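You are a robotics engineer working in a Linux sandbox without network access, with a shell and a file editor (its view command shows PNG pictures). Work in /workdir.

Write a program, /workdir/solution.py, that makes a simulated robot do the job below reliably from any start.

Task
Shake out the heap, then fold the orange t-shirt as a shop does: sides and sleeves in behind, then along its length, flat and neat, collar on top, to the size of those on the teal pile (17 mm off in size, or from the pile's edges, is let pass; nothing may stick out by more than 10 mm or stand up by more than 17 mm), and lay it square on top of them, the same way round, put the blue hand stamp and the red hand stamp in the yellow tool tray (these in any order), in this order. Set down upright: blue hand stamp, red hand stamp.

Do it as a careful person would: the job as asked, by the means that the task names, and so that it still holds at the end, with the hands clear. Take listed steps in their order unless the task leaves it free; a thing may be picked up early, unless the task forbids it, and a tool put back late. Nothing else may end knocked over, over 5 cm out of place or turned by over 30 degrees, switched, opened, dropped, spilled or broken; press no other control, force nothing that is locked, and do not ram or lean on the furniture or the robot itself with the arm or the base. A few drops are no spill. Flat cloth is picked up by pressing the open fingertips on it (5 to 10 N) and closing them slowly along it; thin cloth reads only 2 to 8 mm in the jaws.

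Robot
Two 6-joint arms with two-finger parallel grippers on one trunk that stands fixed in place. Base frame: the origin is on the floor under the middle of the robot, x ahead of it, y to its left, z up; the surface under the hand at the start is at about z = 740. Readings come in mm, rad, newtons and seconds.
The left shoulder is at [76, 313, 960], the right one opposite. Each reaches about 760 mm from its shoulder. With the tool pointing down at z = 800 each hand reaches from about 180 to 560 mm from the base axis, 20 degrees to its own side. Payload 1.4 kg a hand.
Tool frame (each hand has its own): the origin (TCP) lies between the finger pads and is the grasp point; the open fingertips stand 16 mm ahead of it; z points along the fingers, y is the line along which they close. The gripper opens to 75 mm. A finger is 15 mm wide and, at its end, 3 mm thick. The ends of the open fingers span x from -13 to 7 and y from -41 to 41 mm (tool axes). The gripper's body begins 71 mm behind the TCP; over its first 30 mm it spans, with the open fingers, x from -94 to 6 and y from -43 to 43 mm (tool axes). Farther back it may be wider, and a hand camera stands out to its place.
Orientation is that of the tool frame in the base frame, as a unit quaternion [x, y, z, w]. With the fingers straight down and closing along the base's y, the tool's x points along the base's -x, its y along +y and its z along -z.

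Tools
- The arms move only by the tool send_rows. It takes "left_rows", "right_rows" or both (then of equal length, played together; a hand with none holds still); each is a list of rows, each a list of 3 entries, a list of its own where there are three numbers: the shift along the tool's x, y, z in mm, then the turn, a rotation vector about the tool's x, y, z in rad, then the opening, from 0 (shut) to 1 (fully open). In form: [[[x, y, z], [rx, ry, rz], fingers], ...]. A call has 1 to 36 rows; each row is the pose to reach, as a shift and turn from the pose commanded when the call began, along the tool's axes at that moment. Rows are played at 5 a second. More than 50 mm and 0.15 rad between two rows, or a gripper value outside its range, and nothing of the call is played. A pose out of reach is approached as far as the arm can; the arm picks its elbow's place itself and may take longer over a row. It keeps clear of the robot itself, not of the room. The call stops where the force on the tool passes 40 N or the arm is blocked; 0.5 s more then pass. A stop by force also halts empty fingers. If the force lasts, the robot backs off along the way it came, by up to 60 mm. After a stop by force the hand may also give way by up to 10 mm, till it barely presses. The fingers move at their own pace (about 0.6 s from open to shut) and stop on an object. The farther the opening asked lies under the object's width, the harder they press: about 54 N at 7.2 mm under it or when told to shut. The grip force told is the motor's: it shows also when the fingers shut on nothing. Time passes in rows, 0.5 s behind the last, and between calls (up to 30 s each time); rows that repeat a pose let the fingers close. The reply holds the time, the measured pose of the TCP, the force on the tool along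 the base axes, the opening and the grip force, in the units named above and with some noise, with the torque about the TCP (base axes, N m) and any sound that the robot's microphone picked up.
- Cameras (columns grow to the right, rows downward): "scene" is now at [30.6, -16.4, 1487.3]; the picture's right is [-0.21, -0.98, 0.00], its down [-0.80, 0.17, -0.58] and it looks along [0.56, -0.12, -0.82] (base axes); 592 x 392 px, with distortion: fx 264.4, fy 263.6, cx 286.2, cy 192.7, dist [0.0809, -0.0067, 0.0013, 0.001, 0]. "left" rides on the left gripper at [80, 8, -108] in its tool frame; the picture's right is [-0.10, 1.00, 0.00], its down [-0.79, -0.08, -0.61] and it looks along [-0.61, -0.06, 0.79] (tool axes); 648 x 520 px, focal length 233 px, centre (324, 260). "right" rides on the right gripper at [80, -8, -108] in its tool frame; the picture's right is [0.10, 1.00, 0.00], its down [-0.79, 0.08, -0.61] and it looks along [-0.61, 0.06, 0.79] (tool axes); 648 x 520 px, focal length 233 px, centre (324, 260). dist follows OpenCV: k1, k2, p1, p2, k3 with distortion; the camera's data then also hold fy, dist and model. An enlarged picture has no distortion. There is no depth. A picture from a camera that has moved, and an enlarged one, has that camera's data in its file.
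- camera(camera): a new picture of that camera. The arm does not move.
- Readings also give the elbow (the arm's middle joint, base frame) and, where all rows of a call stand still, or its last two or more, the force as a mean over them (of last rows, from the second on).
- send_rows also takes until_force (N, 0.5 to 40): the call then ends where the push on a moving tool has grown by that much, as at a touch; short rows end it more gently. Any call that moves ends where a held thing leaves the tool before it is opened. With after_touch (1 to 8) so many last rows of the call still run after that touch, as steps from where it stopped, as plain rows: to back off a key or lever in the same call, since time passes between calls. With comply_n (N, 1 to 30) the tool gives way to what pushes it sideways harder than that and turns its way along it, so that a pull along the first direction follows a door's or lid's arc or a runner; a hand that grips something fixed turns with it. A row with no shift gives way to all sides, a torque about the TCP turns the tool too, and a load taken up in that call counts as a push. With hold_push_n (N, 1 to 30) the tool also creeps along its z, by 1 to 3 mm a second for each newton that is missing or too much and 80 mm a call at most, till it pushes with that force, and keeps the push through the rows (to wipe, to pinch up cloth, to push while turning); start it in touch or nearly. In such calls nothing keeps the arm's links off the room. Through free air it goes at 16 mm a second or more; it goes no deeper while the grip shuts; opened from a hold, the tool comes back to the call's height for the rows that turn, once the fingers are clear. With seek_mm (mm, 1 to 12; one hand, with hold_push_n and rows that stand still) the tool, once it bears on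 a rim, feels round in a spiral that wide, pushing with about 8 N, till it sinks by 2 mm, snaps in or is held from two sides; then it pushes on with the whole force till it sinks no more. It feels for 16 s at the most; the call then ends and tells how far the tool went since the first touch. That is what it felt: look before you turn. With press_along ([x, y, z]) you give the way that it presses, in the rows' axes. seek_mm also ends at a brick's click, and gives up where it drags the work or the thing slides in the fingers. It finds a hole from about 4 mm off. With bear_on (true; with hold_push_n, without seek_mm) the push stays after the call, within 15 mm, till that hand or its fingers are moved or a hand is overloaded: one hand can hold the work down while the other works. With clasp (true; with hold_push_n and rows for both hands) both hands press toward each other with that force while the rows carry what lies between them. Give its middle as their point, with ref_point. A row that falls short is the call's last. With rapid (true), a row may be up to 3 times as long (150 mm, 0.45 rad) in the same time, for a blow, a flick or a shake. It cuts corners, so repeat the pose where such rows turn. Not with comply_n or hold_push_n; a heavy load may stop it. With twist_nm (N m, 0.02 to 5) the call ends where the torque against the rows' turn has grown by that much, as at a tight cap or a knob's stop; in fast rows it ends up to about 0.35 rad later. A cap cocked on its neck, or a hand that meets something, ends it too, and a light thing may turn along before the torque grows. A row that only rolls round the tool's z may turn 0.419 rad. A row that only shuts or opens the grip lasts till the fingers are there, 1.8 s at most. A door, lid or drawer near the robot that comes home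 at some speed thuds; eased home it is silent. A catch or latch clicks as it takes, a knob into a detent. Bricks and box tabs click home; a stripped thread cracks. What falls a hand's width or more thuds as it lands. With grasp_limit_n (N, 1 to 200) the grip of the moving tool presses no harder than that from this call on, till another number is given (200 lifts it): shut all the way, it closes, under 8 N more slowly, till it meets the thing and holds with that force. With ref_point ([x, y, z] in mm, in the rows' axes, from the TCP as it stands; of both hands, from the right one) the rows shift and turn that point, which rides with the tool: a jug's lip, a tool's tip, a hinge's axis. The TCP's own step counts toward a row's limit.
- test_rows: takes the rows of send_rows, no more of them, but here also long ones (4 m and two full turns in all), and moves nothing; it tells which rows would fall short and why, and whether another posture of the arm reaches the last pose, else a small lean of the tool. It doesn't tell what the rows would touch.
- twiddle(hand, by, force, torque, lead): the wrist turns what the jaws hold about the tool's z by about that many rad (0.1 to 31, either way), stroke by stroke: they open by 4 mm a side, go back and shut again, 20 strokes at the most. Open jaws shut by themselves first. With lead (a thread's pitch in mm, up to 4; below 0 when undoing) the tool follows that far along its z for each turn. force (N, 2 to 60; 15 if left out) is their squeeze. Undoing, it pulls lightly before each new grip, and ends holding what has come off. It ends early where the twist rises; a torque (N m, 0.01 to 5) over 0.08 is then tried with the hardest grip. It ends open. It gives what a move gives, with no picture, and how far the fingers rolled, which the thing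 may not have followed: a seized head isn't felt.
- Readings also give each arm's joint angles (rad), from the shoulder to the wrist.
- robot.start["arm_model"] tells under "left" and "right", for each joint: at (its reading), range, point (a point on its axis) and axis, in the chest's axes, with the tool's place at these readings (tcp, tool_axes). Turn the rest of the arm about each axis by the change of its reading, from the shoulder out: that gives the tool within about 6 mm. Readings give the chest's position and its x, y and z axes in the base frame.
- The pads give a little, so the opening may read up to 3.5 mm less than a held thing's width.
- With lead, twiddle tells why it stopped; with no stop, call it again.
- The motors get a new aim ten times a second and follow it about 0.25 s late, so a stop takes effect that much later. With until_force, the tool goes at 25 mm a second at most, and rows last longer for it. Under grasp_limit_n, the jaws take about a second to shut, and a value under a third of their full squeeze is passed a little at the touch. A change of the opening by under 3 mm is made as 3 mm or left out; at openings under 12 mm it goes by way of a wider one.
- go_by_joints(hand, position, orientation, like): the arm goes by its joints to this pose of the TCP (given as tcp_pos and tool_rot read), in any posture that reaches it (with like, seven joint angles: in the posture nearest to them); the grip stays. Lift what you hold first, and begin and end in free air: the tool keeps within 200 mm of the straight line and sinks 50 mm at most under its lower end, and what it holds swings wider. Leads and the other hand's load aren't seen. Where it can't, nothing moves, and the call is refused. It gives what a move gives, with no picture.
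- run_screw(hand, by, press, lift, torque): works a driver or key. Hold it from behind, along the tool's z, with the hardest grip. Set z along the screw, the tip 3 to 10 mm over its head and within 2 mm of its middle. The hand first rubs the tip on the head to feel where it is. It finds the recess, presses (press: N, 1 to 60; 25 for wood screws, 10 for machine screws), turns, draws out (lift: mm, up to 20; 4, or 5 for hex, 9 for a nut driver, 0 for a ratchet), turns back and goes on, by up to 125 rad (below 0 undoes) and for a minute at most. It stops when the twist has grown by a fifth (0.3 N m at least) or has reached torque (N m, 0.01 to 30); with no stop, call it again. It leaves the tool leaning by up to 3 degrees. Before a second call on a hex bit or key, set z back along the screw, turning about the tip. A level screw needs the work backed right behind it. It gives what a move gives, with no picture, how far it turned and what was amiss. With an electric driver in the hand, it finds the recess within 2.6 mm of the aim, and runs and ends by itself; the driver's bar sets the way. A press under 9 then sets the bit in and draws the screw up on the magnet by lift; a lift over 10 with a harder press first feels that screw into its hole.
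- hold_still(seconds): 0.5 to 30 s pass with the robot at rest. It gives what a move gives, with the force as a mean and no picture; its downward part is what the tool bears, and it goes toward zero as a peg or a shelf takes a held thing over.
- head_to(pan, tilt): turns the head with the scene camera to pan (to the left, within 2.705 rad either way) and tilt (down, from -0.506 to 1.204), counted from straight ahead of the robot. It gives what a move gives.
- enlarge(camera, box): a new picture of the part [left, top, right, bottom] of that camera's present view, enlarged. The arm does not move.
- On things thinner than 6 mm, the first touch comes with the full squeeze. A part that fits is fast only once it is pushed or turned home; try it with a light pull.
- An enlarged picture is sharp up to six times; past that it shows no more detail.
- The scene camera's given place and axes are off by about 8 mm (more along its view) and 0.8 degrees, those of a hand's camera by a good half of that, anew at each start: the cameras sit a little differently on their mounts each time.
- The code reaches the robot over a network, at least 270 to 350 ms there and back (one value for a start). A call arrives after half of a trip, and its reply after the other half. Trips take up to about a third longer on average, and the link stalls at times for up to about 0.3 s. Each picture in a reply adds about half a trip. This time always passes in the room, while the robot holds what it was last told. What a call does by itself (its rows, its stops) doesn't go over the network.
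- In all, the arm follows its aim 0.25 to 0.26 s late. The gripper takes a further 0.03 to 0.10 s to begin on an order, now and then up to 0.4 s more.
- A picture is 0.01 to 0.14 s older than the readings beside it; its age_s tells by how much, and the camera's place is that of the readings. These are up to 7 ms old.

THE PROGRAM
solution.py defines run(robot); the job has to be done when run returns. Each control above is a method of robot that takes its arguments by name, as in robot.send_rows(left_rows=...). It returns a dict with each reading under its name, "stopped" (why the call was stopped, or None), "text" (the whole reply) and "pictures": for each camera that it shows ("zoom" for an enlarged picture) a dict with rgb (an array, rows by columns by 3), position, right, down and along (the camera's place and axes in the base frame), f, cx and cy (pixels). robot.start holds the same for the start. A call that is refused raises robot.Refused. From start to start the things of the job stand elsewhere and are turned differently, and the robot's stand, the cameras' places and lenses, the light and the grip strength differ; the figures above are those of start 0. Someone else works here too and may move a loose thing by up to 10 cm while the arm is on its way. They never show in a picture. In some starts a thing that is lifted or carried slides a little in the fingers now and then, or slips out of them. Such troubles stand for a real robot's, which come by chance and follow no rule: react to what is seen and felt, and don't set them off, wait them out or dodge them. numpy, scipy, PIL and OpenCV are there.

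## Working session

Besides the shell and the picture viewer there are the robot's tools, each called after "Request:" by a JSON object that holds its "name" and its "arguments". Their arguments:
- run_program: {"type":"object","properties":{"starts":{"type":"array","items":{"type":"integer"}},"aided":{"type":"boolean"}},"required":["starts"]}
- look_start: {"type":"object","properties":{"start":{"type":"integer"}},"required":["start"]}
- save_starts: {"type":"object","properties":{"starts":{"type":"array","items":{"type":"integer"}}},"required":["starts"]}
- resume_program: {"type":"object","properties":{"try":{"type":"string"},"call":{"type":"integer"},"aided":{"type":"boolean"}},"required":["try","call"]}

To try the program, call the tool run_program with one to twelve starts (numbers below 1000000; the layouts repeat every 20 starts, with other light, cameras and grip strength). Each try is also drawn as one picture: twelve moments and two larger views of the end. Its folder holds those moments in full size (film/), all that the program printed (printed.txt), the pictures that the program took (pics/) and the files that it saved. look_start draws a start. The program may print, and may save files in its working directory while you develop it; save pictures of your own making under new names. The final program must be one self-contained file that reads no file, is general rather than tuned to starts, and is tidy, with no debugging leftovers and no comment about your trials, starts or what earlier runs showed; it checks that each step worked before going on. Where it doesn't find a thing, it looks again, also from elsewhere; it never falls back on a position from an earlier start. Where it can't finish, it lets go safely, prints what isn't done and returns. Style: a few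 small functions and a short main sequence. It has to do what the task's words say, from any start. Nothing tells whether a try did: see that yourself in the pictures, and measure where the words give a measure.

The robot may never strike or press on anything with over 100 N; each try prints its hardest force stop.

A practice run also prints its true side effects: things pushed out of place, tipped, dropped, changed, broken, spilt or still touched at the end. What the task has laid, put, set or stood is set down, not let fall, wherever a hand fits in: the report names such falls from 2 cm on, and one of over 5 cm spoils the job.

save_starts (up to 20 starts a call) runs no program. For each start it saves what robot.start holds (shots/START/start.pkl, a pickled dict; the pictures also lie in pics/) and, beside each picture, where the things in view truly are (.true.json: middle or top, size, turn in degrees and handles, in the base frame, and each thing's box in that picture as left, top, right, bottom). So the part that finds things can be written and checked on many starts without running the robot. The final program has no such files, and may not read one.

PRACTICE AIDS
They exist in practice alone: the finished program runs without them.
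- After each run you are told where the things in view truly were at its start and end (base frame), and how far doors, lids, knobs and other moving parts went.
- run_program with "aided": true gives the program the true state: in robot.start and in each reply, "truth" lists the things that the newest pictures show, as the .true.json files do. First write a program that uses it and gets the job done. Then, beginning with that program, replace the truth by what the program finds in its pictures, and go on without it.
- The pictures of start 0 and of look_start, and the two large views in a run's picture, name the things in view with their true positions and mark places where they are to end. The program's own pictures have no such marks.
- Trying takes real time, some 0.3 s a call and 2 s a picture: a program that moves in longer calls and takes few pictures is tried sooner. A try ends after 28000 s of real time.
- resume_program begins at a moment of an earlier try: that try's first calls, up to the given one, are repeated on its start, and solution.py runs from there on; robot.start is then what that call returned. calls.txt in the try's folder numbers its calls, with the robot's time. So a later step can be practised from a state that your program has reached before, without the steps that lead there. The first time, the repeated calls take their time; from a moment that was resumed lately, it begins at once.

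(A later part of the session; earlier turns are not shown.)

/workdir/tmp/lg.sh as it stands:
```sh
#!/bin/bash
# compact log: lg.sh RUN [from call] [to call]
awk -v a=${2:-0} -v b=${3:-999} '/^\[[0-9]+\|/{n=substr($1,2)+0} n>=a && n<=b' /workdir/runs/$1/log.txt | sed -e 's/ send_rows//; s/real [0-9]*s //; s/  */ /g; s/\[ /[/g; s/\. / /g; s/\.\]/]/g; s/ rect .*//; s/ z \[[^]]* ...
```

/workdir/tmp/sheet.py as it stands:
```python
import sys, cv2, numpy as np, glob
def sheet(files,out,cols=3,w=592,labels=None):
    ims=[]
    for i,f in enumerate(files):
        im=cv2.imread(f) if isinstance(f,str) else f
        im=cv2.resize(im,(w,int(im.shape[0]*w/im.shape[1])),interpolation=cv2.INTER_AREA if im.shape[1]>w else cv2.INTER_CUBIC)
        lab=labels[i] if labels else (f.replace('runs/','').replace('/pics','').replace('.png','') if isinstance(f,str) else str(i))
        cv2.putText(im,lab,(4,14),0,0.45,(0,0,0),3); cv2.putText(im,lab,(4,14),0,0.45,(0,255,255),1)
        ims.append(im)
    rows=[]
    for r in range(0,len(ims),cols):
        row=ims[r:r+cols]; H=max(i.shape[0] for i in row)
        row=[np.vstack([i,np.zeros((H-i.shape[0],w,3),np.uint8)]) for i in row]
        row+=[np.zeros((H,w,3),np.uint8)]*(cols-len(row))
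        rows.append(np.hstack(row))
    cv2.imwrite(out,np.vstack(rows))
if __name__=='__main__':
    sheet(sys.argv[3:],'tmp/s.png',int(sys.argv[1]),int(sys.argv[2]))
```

View /workdir/tmp/s.png

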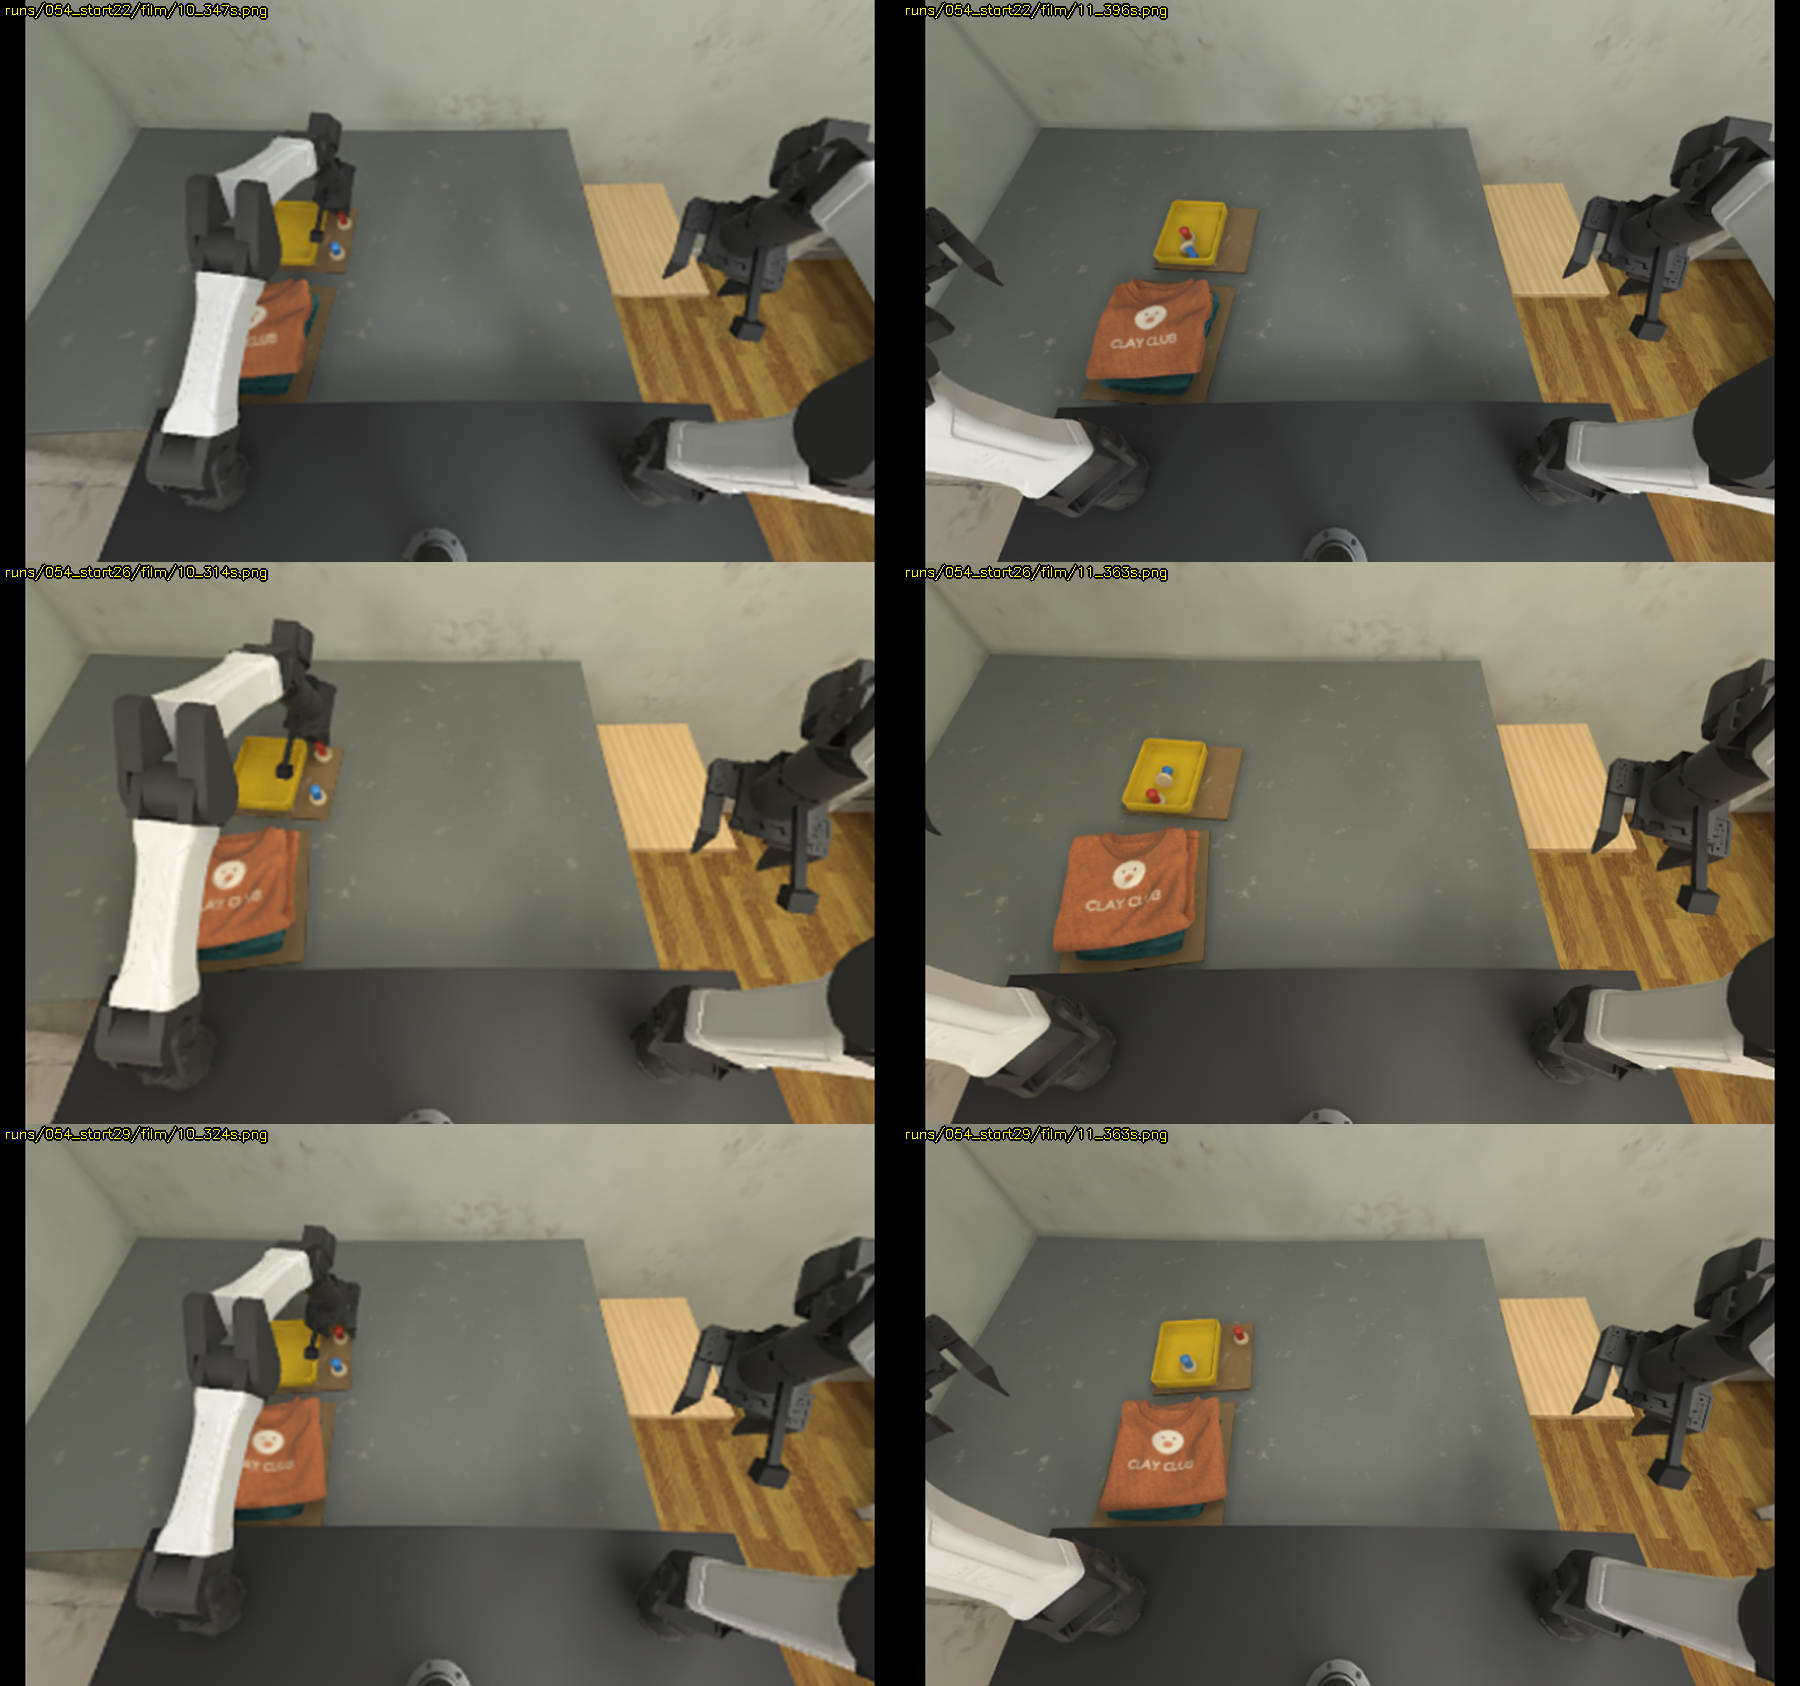

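```bash
cd /workdir && f=""; for s in 29 32 35 38; do f="$f $(ls runs/054_start$s/*_pinch.png | head -1) $(ls runs/054_start$s/*_laid.png | head -1) $(ls runs/054_start$s/*_flat.png) $(ls runs/054_start$s/*_z_sides.png)"; done; for s in 20 21 22 26 19; do f="$f $(ls runs/054_start$s/*_flat.png | tail -1)"; done;  for s in 20 21 22 26 19; do f="$f $(ls runs/054_start$s/*_z_sides.png | tail -1)"; done; python3 tmp/sheet.py 5 380 $f; grep -hE "^ +(flat|sleeve|corner) " runs/054_start{29,32,35,38,20,21,22,26,19}/log.txt | cut -c1-120 | sed 's/  */ /g'
```

```text
 flat [224.7 -73.8] 0.14 width 325.94 length 436.51 sleeves 206.45 -225.40 area 147665.25
 flat [225.3 -65.6] 0.12 width 324.93 length 432.72 sleeves 206.85 -235.03 area 148191.75
 sleeve left [ 82.9 194.2]
 sleeve right [ 126.6 -218.6]
 corner left [387.7 162.4] 432.96
 corner right [ 428.3 -122.4] 435.35
 flat [234.4 -38. ] 0.07 width 322.86 length 426.07 sleeves 203.64 -246.28 area 146695.50
 flat [236.8 -39.9] 0.07 width 323.88 length 423.45 sleeves 201.19 -248.90 area 148290.75
 sleeve left [ 80.9 187.8]
 sleeve right [ 112.3 -232.7]
 corner left [375.7 157.4] 426.35
 corner right [349.9 -97.9] 429.55
 flat [235.6 -98.1] 0.17 width 323.42 length 424.00 sleeves 205.19 -224.76 area 144915.75
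 flat [235.1 -87.5] 0.14 width 323.50 length 418.51 sleeves 204.52 -246.03 area 146832.75
 sleeve left [ 76.1 191.8]
 sleeve right [ 116.8 -227.8]
 corner left [367.2 168.9] 417.37
 corner right [335.8 -74.3] 419.07
 flat [257.8 -71.3] 0.13 width 321.50 length 419.15 sleeves 200.75 -246.48 area 150160.50
 flat [258.5 -74.3] 0.14 width 322.35 length 418.78 sleeves 201.35 -244.15 area 148052.25
 sleeve left [ 81. 188.1]
 sleeve right [ 118. -225.7]
 corner left [390.6 154.2] 433.57
 flat [244.8 -41.1] 0.07 width 324.83 length 425.62 sleeves 243.76 -250.07 area 153189.00
 sleeve left [ 96.6 231.3]
 sleeve right [ 122.3 -238.8]
 corner left [391.4 127.4] 431.74
 corner right [ 422.9 -111.8] 431.74
 flat [237.7 -72. ] 0.16 width 319.34 length 419.55 sleeves 239.03 -220.66 area 144587.25
 sleeve left [120.9 226.5]
 sleeve right [ 108.4 -206.2]
 corner left [334.4 83. ] 419.56
 corner right [ 406.4 -131.8] 419.56
 flat [219.3 -48. ] 0.08 width 322.06 length 424.03 sleeves 247.87 -248.18 area 149274.00
 sleeve left [105.4 235.3]
 sleeve right [ 112.5 -235.4]
 corner left [325.3 91.3] 426.12
 corner right [ 391.5 -127. ] 426.12
 flat [247.2 -28.9] 0.02 width 321.12 length 429.59 sleeves 247.10 -249.67 area 149231.25
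 sleeve left [107.5 234.6]
 sleeve right [ 111.6 -238.7]
 corner left [423.9 100.4] 432.55
 corner right [ 362. -106.] 432.55
 flat [ 247.5 -103.2] 0.21 width 312.05 length 428.29 sleeves 228.04 -207.22 area 138012.75
 flat [245. -96.1] 0.20 width 319.30 length 432.29 sleeves 238.48 -225.27 area 143896.50
 sleeve left [124.1 226.4]
 sleeve right [ 86.9 -207.7]
 corner left [378.4 94.9] 426.31
 corner right [ 375.7 -149.6] 426.31
```

View /workdir/tmp/s.png

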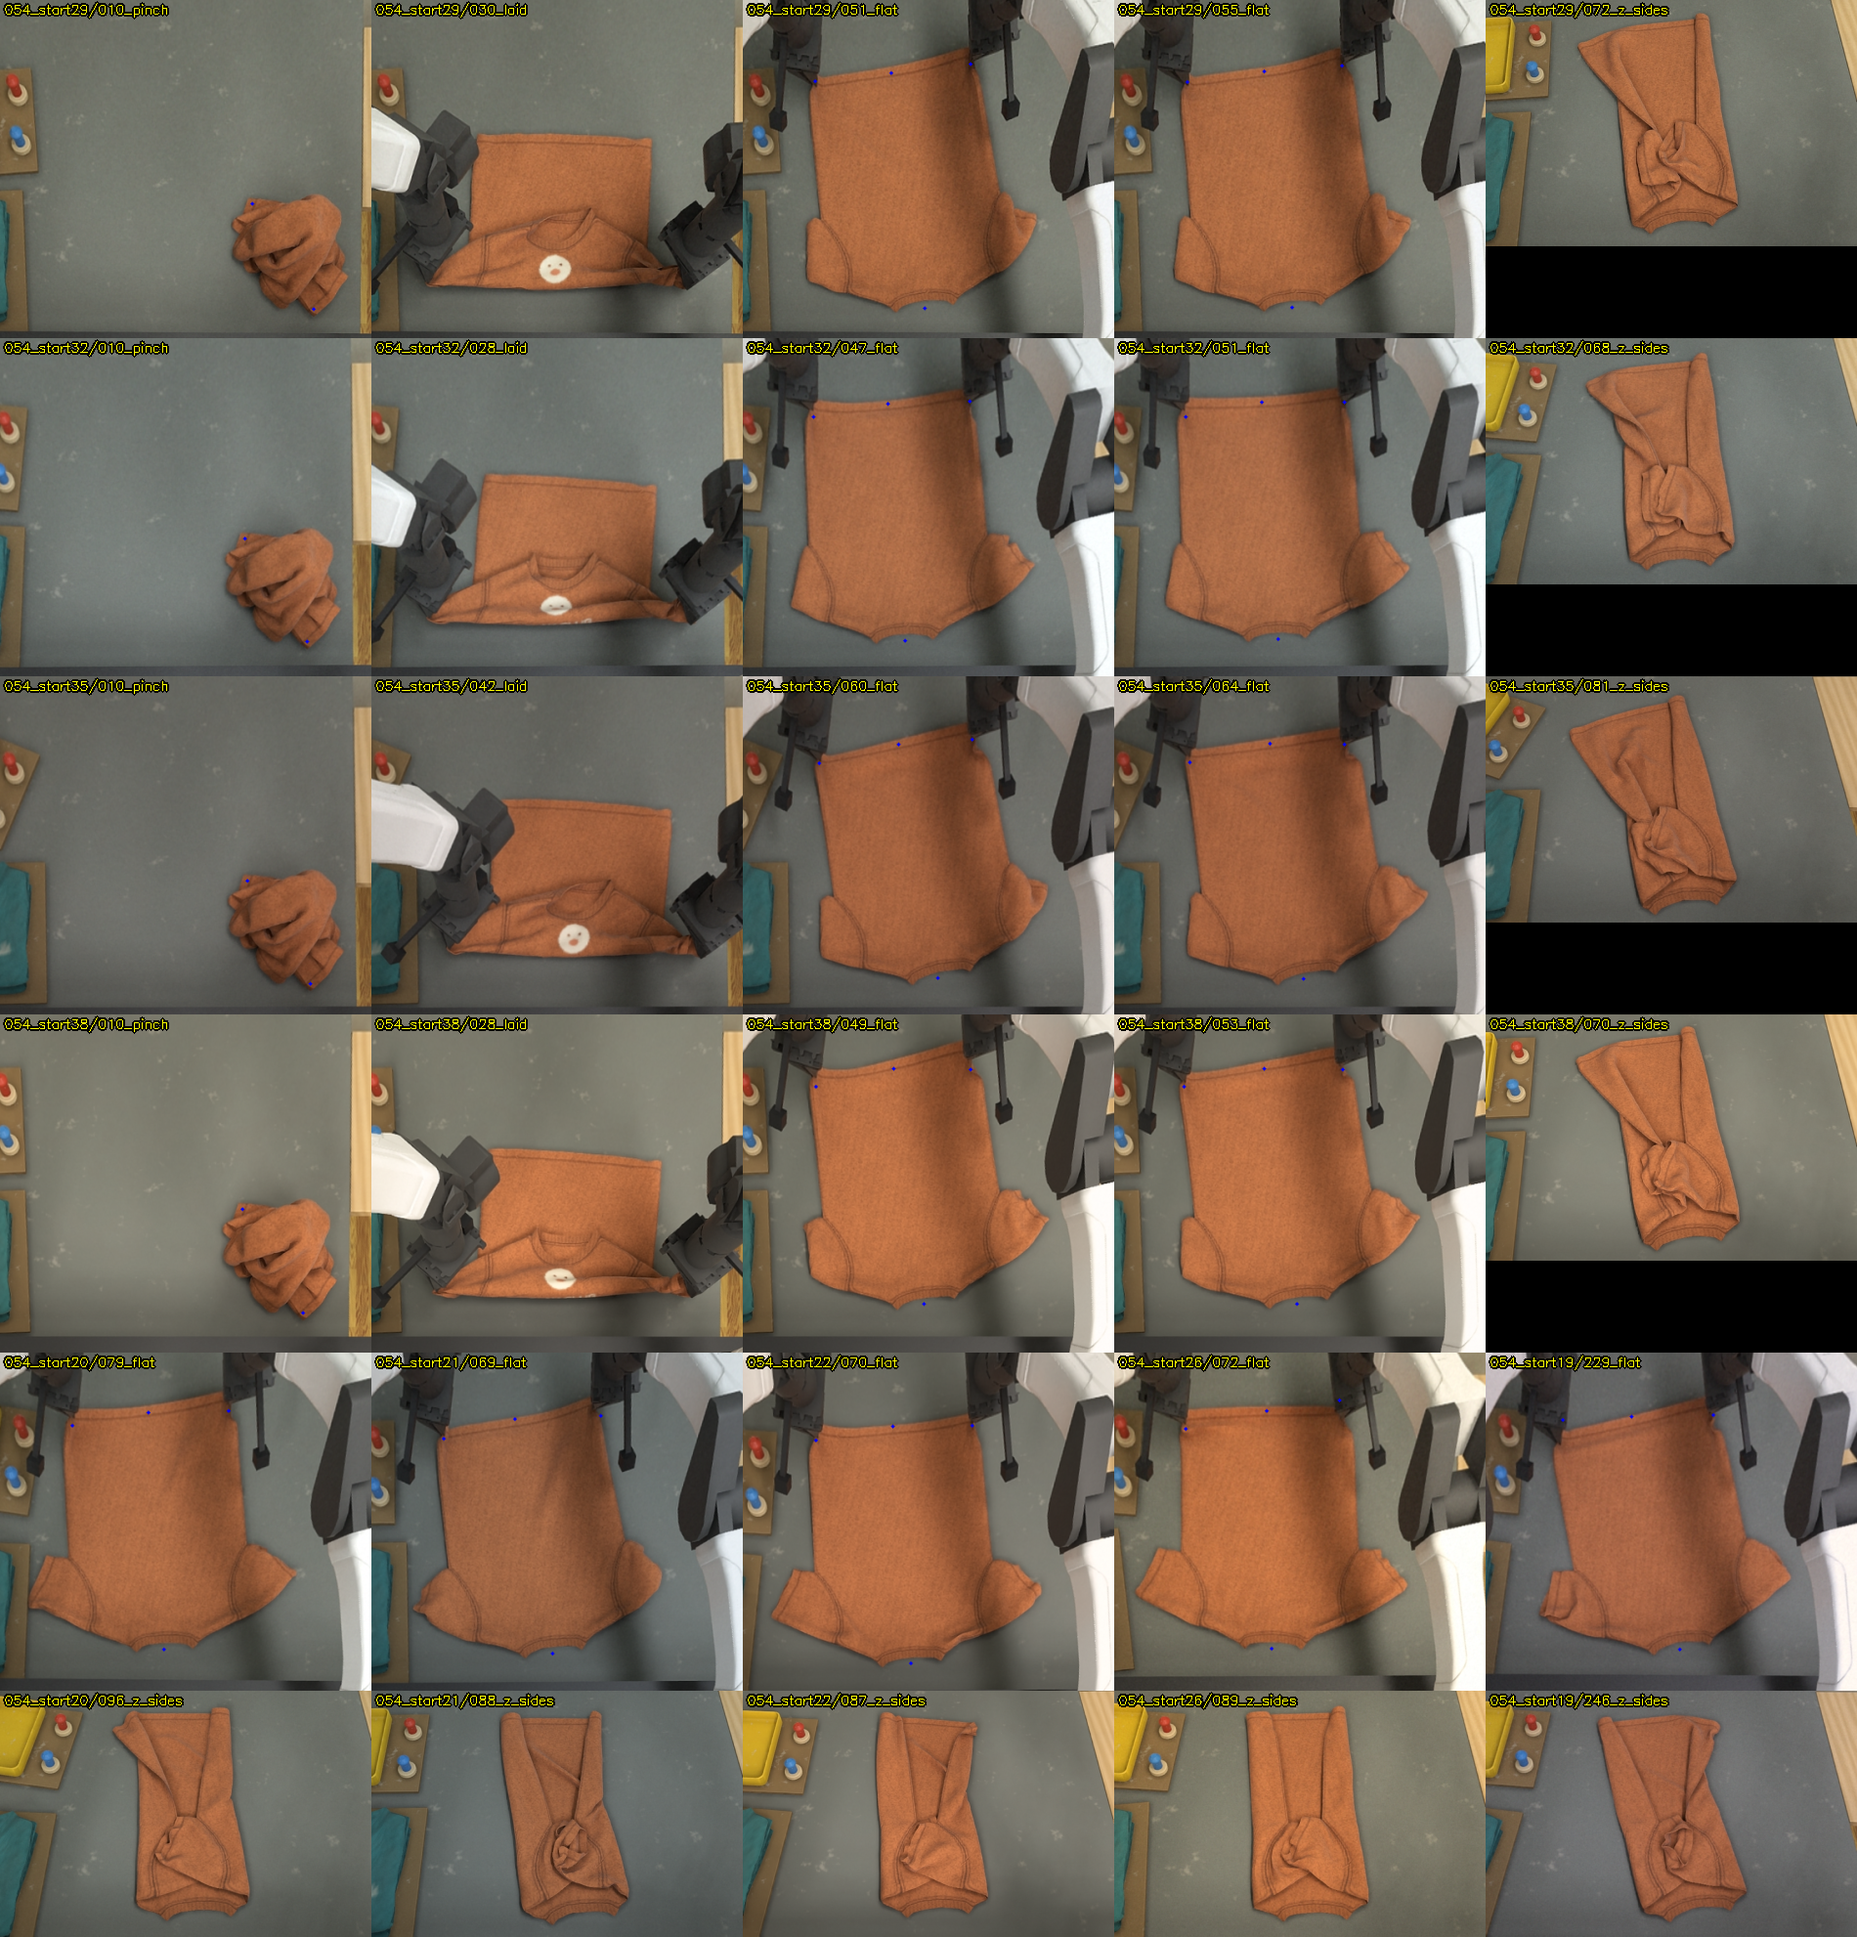

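```bash
cd /workdir && bash tmp/lg.sh 054_start32 80 96 400; echo; bash tmp/lg.sh 054_start19 259 274 400; echo; bash tmp/lg.sh 054_start35 94 108 330;  echo; bash tmp/lg.sh 054_start26 90 100 330
```

```text
[83|49] t=198.7  | l goal [263 32 772] err [1.3 -2.8 3.1] F [0.5 -0.1 0.9] gap 56.0 | r goal [271 -110 772] err [2.4 2.5 4.6] F [-0.2 -1.1 1.2] gap 56.0
[84|50] t=201.2  | l goal [255 42 733] err [3.1 -5.9 11.3] F [-0.5 6.3 19.4] gap 55.8
[85|51] t=203.9 ['stopped in row 8 (left hand): the force on the tool passed its limit at 40 N (the readings are from after the stop); the commanded pose is now the measured one'] | l goal [262 34 746] err [-25.2 -2.5 -1.8] F [-0.2 -0.7 0.1] gap 0.0 |PRINT Mishap in pinch: a move was cut short (stopped in row 8 (left hand): the force on the tool passed its limit at 40 N (the readings are from afte
[86|52] t=209.5  | l goal [310 540 965] err [-2.7 -2.1 4.7] F [-1.3 -1.9 -1.6] gap 75.0 | r goal [305 -400 965] err [5.4 2 0.8] F [-0.3 0.5 -1.4] gap 75.0 | strip [231.5 -42.2] 0.06  | [[-91 -93 -93 -92 -90 -89 -88 -90 -91 -92 -93 -92 -91] | [87 89 91 92 92 94 97 97 95 92 90 91 91]] | truth [[651,-2,755],[670,-92,747],[322,-8,763],[308,0,750]] neck [246.0,-42.0,743.0] open 0.52 top 774.00
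[88|53] t=215.1  | l goal [261 31 772] err [2.4 0.3 4.9] F [-0.2 -0.7 1.1] gap 56.0 | r goal [270 -111 772] err [5 4.8 10.8] F [0.2 0.3 1.7] gap 56.0
[89|54] t=217.6  | l goal [252 38 733] err [7.2 -4.3 11.8] F [-1.6 6.5 19.6] gap 56.0
[90|55] t=220.6  | l goal [259 30 746] err [-2.9 -2 2.3] F [-1.2 0.8 1.1] gap 0.0 | pinched left miss [1.7 -3.5] z 748.41 gap 0.00 offset [-0.9 -3.9 -1.5] view 0.46 |PRINT Mishap in pinch: the left hand did not get hold of the cloth
[91|56] t=226.3  | l goal [310 540 965] err [-3 -3.7 5.5] F [-1.8 -2.7 -0.5] gap 75.0 | r goal [305 -400 965] err [3.1 4.1 1.1] F [-1.3 1.5 -2.1] gap 75.0 | strip [234 -40.2] 0.05  | [[-90 -91 -93 -91 -90 -90 -88 -90 -91 -92 -93 -92 -92] | [91 91 91 92 92 94 97 97 95 90 90 92 92]] | truth [[651,-2,755],[670,-92,747],[324,-6,763],[311,3,750]] neck [249.0,-37.0,742.0] open 0.52 top 774.00
[93|57] t=231.9  | l goal [264 32 772] err [4.1 -1.1 6.5] F [0.1 1 0.7] gap 56.0 | r goal [272 -109 772] err [3.3 3.4 6.6] F [1.3 0 1.5] gap 56.0
[94|58] t=234.4  | l goal [254 42 733] err [8.2 -3.4 11.7] F [-1.6 5.7 19.1] gap 56.0
[95|59] t=237.3  | l goal [260 34 746] err [-2.6 -1.9 3 ] F [-1.2 0.4 0.5] gap 0.0 | pinched left miss [2.4 -5.7] z 749.09 gap 0.00 offset [-0.9 -3.9 -1.7] view 0.46 |PRINT Mishap in pinch: the left hand did not get hold of the cloth
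[96|60] t=243.1  | l goal [310 540 965] err [-3 -1 5] F [-1.8 -1.4 -0.9] gap 75.0 | r goal [305 -400 965] err [4.4 3.5 1.1] F [-2.2 1.7 -1.6] gap 75.0 |PRINT Mishap Mishap('the cloth could not be pinched up') _length | pinch(rig,shoulders,56,(2.0,14),CLOTH + 5,turns={hand: shoulder_turn(hand,frame.angle,0.1) for hand in SIDE}) | ~~~~~^^^^^^^^^^^^^^^^^^^^^^^^^^^^^^^^^^^^^^^^^^^^^^^^^^^^^^^^^^^^^^^^


[261|164] t=660.6  | l goal [266 -29 772] err [1.9 -3 6 ] F [0.2 1.2 2.2] gap 56.0 | r goal [304 -166 772] err [3.8 0.9 3.3] F [-0.7 -0.7 1.4] gap 56.0
[262|165] t=663.3  | l goal [258 -17 729] err [5.1 -11 24.2] F [-1 6.1 23.5] gap 55.9
[263|166] t=667.7  | l goal [264 -26 746] err [-6.2 -1.1 2.2] F [-1.5 3 -0.1] gap 0.0 | pinched left miss [2.9 -1.7] z 748.29 gap 0.00 offset [-14.3 -6 7.3] view 0.46 |PRINT Mishap in pinch: the left hand did not get hold of the cloth
[264|167] t=673.2  | l goal [310 540 965] err [1.2 -1 1.1] F [-0.9 -1.7 -1.3] gap 75.0 | r goal [305 -400 965] err [-0.2 1.9 -1 ] F [-0.3 0.5 -0.7] gap 75.0 | strip [254.2 -106 ] 0.27  | [[-85 -88 -91 -91 -92 -92 -93 -92 -93 -92 -89 -87 -84] | [89 93 92 91 90 92 93 93 92 92 91 90 92]] | truth [[645,83,746],[653,-25,761],[348,-66,760],[372,-110,747]] neck [262.0,-102.0,744.0] open 0.53 top 773.00
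[266|168] t=678.6  | l goal [268 -29 772] err [2 -2.7 6 ] F [0.9 -0.7 0.5] gap 56.0 | r goal [306 -165 772] err [3.2 2 4.5] F [0 -1 1] gap 56.0
[267|169] t=681.3  | l goal [260 -16 729] err [5.7 -10.4 24.3] F [-0.7 6.9 23 ] gap 55.9
[268|170] t=684.8  | l goal [266 -26 746] err [-6 -0.8 2.7] F [-1.4 3 0.8] gap 0.0 | pinched left miss [2.5 -2.1] z 748.77 gap 0.00 offset [-14.3 -6 7.5] view 0.46 |PRINT Mishap in pinch: the left hand did not get hold of the cloth
[269|171] t=690.4  | l goal [310 540 965] err [1.3 -1.6 1.3] F [-2.1 -2.7 -2.8] gap 75.0 | r goal [305 -400 965] err [0.4 3.2 -1.4] F [-0.2 1.6 -2.1] gap 75.0 | strip [253.5 -106.2] 0.27  | [[-86 -89 -91 -91 -91 -92 -93 -92 -92 -91 -89 -87 -84] | [92 93 93 92 90 92 93 93 92 92 91 91 91]] | truth [[645,83,746],[653,-25,761],[347,-66,760],[372,-110,747]] neck [261.0,-103.0,744.0] open 0.53 top 773.0
[271|172] t=695.9  | l goal [267 -29 772] err [1.1 -2.5 6.9] F [-0.6 -0.8 1 ] gap 56.0 | r goal [305 -166 772] err [3.1 1.1 4 ] F [0.1 -0.3 1.5] gap 56.0
[272|173] t=698.5  | l goal [260 -16 729] err [4.4 -9.9 24.2] F [-0.8 5.7 22.7] gap 55.9
[273|174] t=701.2 ['stopped in row 9 (left hand): the force on the tool passed its limit at 40 N (the readings are from after the stop); the commanded pose is now the measured one'] | l goal [266 -26 746] err [-17.1 -5.6 -0.1] F [-1 -0.1 -0.3] gap 0.0 |PRINT Mishap in pinch: a move was cut short (stopped in row 9 (left hand): the force on the tool passed its limit at 40 N (the readings are from af
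[274|175] t=706.6  | l goal [310 540 965] err [-1.5 -2.5 4.4] F [-2.5 -1.9 -2.1] gap 75.0 | r goal [305 -400 965] err [1.4 2.2 0.6] F [-1.8 0.7 -1.7] gap 75.0 |PRINT Mishap Mishap('the cloth could not be pinched up') _length | pinch(rig,shoulders,56,(2.0,14),CLOTH + 5,turns={hand: shoulder_turn(hand,frame.angle,0.1) for hand in SIDE}) | ~~~~~^^^^^^^^^^^^^^^^^^^^^^^^^^^^^^^^^^^^^^^^^^^^^^^^^^^^^^^^


[97|60] t=246.7  | l goal [247 -16 772] err [2.5 -2.1 7.7] F [0.9 0.2 1.7] gap 55.9 | r goal [269 -156 772] err [-2.4 4.2 2.4] F [1.1 0.1 1.1] gap 55.9
[98|61] t=249.4  | l goal [239 -4 731] err [4.4 -6.5 15.5] F [-1.6 6.4 18.9] gap 55.9
[99|62] t=262.1  | l goal [245 -14 746] err [-6 -3 2.7] F [-2 1.2 0.8] gap 2.2 | pinched left miss [3.9 -5.2] z 748.74 gap 2.20 offset [13.3 5.7 0.1] view 0.46
[100|63] t=264.4  | r goal [266 -163 738] err [0.4 5 7.3] F [-1.6 -3.3 17 ] gap 55.9
[101|64] t=267.4  | r goal [272 -160 746] err [-14 1.5 -1.4] F [-2.4 -0.2 2 ] gap 0.0 | pinched right miss [2.9 1.9] z 744.69 gap 0.00 offset [4.5 1.5 -0.7] view 0.46 |PRINT Mishap in pinch: the right hand did not get hold of the cloth
[102|65] t=273.3  | l goal [310 540 965] err [2.4 -0.8 -1.6] F [-0.6 0.4 -0.1] gap 74.9 | r goal [305 -400 965] err [-2 3.7 -2 ] F [-1.4 0.2 -2.5] gap 74.9 | strip [223.5 -94.8] 0.18  | [[-85 -83 -84 -85 -84 -86 -86 -86 -85 -83 -82 -80 -80] | [79 82 84 85 85 85 86 87 85 84 79 79 80]] | truth [[636,-27,755],[662,-82,746],[333,-27
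[104|66] t=279.3  | l goal [244 -19 772] err [2.5 0.2 4.8] F [0.9 -0.1 1 ] gap 55.9 | r goal [270 -158 772] err [-1.9 2 3.1] F [0.1 -0.2 1.6] gap 55.9
[105|67] t=282.1  | l goal [236 -9 731] err [4.3 -6.5 15.6] F [-2.9 6.2 19 ] gap 55.9
[106|68] t=286.6  | l goal [242 -19 746] err [-8.6 -0.4 0.6] F [-1.1 1.8 0 ] gap 2.4 | pinched left miss [3.8 -2.9] z 746.67 gap 2.40 offset [13.3 5.7 0.2] view 0.46
[107|69] t=289.0  | r goal [265 -163 738] err [0.8 4.6 7.2] F [-0.5 -3.9 18.3] gap 55.9
[108|70] t=293.0  | r goal [272 -160 746] err [-3.8 5 -0.8] F [-1.9 -1.1 0.4] gap 2.2 | pinched right miss [3.5 0.1] z 745.27 gap 2.20 offset [4.5 1.5 -0.8] view 0.46


[95|58] t=213.4  | l goal [275 29 772] err [-1.6 -2.6 -3.2] F [0.1 0.7 0.6] gap 56.0 | r goal [281 -113 772] err [-1.4 0.2 0.6] F [-1.3 -0.9 1.4] gap 55.6
[96|59] t=216.0  | l goal [269 40 732] err [-0.1 -7.8 8.2] F [-1.6 6.6 19.2] gap 56.0
[97|60] t=224.3  | l goal [276 32 746] err [2.8 -13.5 0.1] F [-1.1 0.6 2.7] gap 4.2 | pinched left miss [5.4 -2.7] z 746.21 gap 4.20 offset [-4.5 -12 -5.7] view 0.46
[98|61] t=226.7  | r goal [276 -118 736] err [5.2 6 17.5] F [-2.2 -6.8 33.5] gap 55.8
[99|62] t=231.5  | r goal [284 -112 746] err [10 6.4 6.3] F [-0.5 0 2.3] gap 4.0 | pinched right miss [-0.3 -1.2] z 752.33 gap 4.00 offset [-8.1 -18 7.2] view 0.46
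[100|63] t=233.7  | l goal [216 28 910] err [1.3 -3.8 -7.5] F [1 -1.4 -0.3] gap 3.8 | r goal [222 -117 910] err [-0.7 1.8 -4.4] F [0.6 1 -1.1] gap 4.0 | truth [[513,-14,751],[520,-138,755],[243,-35,856],[245,-96,873]] neck [198.0,-63.0,908.0] open 0.43 top 927.00 | raised hem 281.81 drift -14.86
```

```bash
cd /workdir && python3 tmp/sheet.py 5 380 $(ls runs/054_start32/*_strip.png | grep -v z_) $(ls runs/054_start32/*_z_strip.png) $(ls runs/054_start19/*_z_strip.png) $(ls runs/054_start19/*_strip.png | grep -v z_) $(ls runs/054_start35/*_strip.png | grep -v z_) $(ls runs/054_start{35,20,22,26,29}/*_z_raised.png)
```

```text
(no output)
```

View /workdir/tmp/s.png

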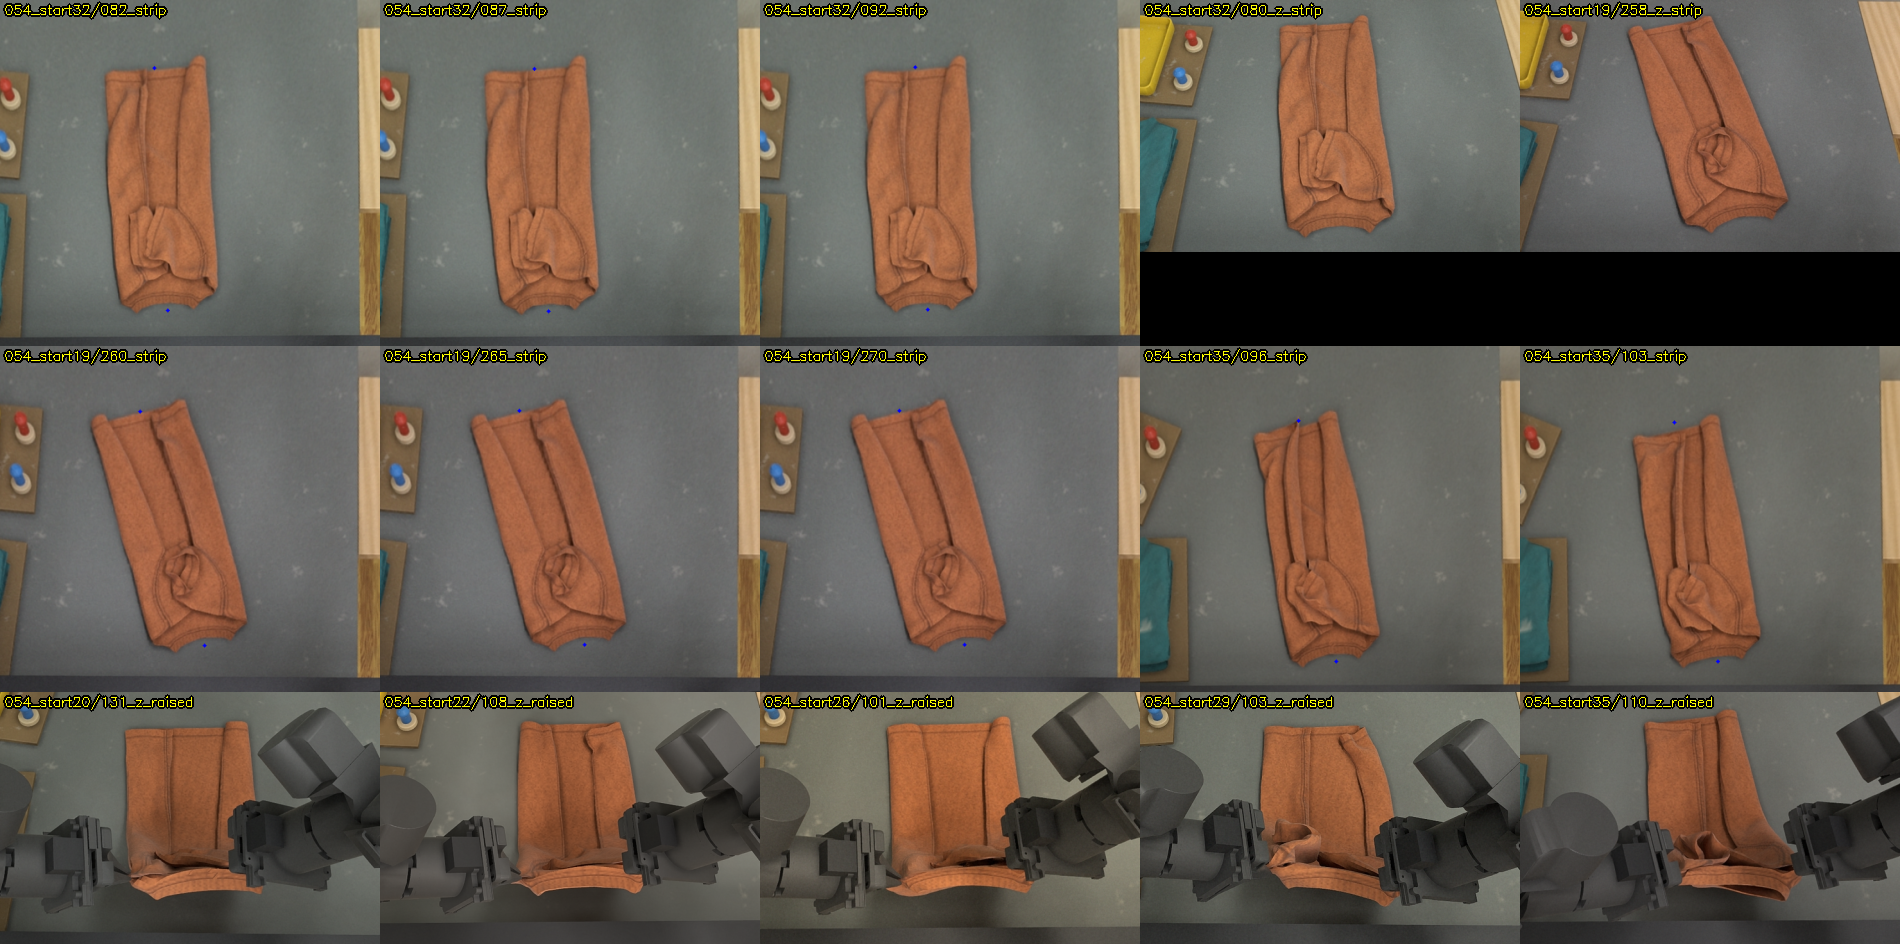

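```bash
cd /workdir && cat tmp/comp.py | head -50; cat tmp/dry3.py | head -70
```

```text
import re,glob,numpy as np,pickle,sys
sys.path.insert(0,'/workdir'); import solution as S
from scipy.spatial.transform import Rotation as Rot
from scipy.optimize import nnls
def jac(hand,place,turn):
    elbow,knuckle,wrist=S.posture(hand,place,turn)[1]
    out=S.vec(S.outward(hand,wrist),0); side=S.vec(S.leftward(out),0); root=S.SHOULDER[hand]+20*out
    ax=[(S.vec(0,0,1),S.SHOULDER[hand]),(side,root),(side,elbow),(side,knuckle),(S.unit(wrist-knuckle),wrist),(turn.apply([0,0,1]),wrist)]
    return np.array([np.cross(a,place-p) for a,p in ax])/1000
D=[]
for f in sorted(glob.glob('runs/04[0-8]_*/log.txt'))+glob.glob('runs/05*/log.txt'):
    try: log=pickle.load(open(f[:-3]+'pkl','rb'))
    except Exception: continue
    for l in open(f).read().split('\n'):
        m=re.match(r'\[(\d+)[|\]]',l)
        if m: n=int(m[1]); push='push' in l or 'stopped' in l
        m=re.match(r'\s+([lr]) goal \[([^\]]*)\] z \[([^\]]*)\] err \[([^\]]*)\] F \[([^\]]*)\] gap ([\d.]+)',l)
        if m and not push:
            h={'l':'left','r':'right'}[m[1]]; g,z,e,F=[np.array(m[i].split(),float) for i in (2,3,4,5)]; gap=float(m[6])
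            if g[2]<745 and gap>30 and e[2]>5:
                o=log[n][1]; t=Rot.from_quat(o[h+'_tool_rot']); p=o[h+'_tcp_pos']+t.apply(S.TIP)
                D.append((h,p,t,e,F,gap,jac(h,p,t)))
    del log
pickle.dump(D,open('tmp/comp.pkl','wb'))
A=np.vstack([(J*(J@F)[:,None]).T for h,p,t,e,F,gap,J in D]); b=np.hstack([d[3] for d in D])
c,_=nnls(A,b); np.set_printoptions(precision=2,suppress=True,linewidth=200); print(len(D),'compliance mrad/Nm',c,'rms',np.std(A@c-b))
for h,p,t,e,F,gap,J in D:
    if gap>55: print(h,p,e,F,'pred',(J*(J@F)[:,None]).T@c,'aim for 8N',(J*(J@[0,0,8])[:,None]).T@c)
for h,p,t,e,F,gap,J in D[::9]:
    print(h,p.round(0),e,F,'pred',(J*(J@F)[:,None]).T@c,'8N',(J*(J@[0,0,8])[:,None]).T@c,'old',-S.pressing(h,p[:2]))
"""kinematic check of the shirt paths with a made-up view"""
import sys; sys.path.insert(0,'/workdir/tmp'); sys.path.insert(0,'/workdir')
from dry2 import *
import cv2
def shape_view(poly,z=744):
    m=S.Map.__new__(S.Map); area=(100,900,-450,600); m.origin=S.vec(area[0],area[2]); m.z=z
    m.xy=np.stack(np.meshgrid(np.arange(*area[:2],1.5),np.arange(*area[2:],1.5),indexing='ij'),-1)
    mask=np.zeros(m.xy.shape[:2],np.uint8); cv2.fillPoly(mask,[((np.array(poly)-m.origin)/1.5)[:,::-1].astype(np.int32)],1)
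    m.shape=mask>0; m.edge=m.outline(m.shape); m.middle=m.xy[m.shape].mean(0); return m
half=[(12,0),(0,50),(29,92),(104,240),(191,207),(179,164),(436,164)]
flat=half+[(u,-v) for u,v in half[::-1]]
strip=[(0,92),(436,92),(436,-92),(0,-92)]
packp=[(0,92),(228,92),(228,-92),(0,-92)]
S.zoom=lambda *a,**k:None; S.draw=lambda *a,**k:None; S.tell=lambda:None
S.shift_seen=lambda *a,**k:(np.zeros(2),0.0)
S.hand_picture=lambda *a:None
cur={}; S.show=lambda *a:None
S.pressing=lambda *a:np.zeros(3)
def _press(self,hand,*legs,force=3): self.move(*legs)
def _touch(self,hand,force=3): self.move(self.shifted(S.vec(0,0,-8),[hand]))
S.look=lambda *a,**k:cur['v']
for n,py in ((0,330),(4,239),(5,397)):
    f=Fake(n); rig=S.Rig(f); S.park(rig); print('=== start',n)
    y=np.clip(py-370,-130,-55); lane=S.Frame(S.vec(250,y),min(0.15,np.arctan2(-15-y,420)))
    def step(name,fn):
        c=f.calls; t=f.t; r=fn()
        if '-v' in sys.argv or n==0: print('   ^',name,'calls',c+1,f.calls,'t',round(f.t-t))
        return r
    def views(*polys):
        v=[shape_view(p) for p in polys]; S.look=lambda *a,**k: v.pop(0) if len(v)>1 else v[0]
    views([(412,-203),(360,-154),(250,-250),(238,-307),(320,-340)]); f.thick=1.8
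    step('heap',lambda:S.pinch(rig,S.heap_ends)); step('hang',lambda:S.lay_down(rig,max(y-25,-110),S.hang(rig,400,max(y-25,-110),1170,340,460)))
    views([(250,0),(578,10),(585,-220),(280,-220)])
    S.face_up=lambda *a:False
    step('turn',lambda:S.turn_round(rig)); step('hang',lambda:S.lay_down(rig,max(y-25,-110),S.hang(rig,400,max(y-25,-110),1170,340,460))); S.let_go(rig)
    S.find_hem=lambda v:(S.vec(560,y-25+150),S.vec(560,y-25-150),S.vec(1,0))
    step('hem',lambda:S.pinch(rig,S.hem_corners)); S.hang(rig,340,y+10,1250,240,300)
    views([lane.at(*p) for p in flat])
    fr=step('lay',lambda:S.lay_flat(rig,lane))
    for h in S.SIDE: step('sleeve',lambda:S.fold_sleeve(rig,fr,h))
    views([lane.at(*p) for p in [(0,92),(280,88),(380,137),(436,88),(436,-88),(380,-137),(280,-88),(0,-92)]])
    for h in S.SIDE: step('corner',lambda:S.fold_corner(rig,fr,h))
    for way in (True,False):
        views([lane.at(*p) for p in strip],[lane.at(*p) for p in [(0,92),(255,92),(255,-92),(0,-92)]]); f.thick=4
        pk=step('length',lambda:S.fold_length(rig,fr,way))
        views([pk.at(*p) for p in packp]); f.thick=7
        L=step('lift',lambda:S.lift_pack(rig,pk,way))
        pile=S.Frame(S.vec(320+114,py),np.pi); views([pile.at(*p) for p in packp])
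        step('pile',lambda:S.lay_on_pile(rig,pile,L,way))
    S.see_stamp=lambda r,c,near:near; f.thick=18
    tray=shape_view([(540,290),(700,290),(700,410),(540,410)])
    for sp,tg in (((620,230),(655,350)),((527,240),(587,350))):
        spot,lean=step('stamp',lambda:S.take_stamp(rig,'red',S.vec(sp),S.lean_for(S.vec(tg)))); step('stand',lambda:S.stand_stamp(rig,tray,S.vec(tg),lean))
```

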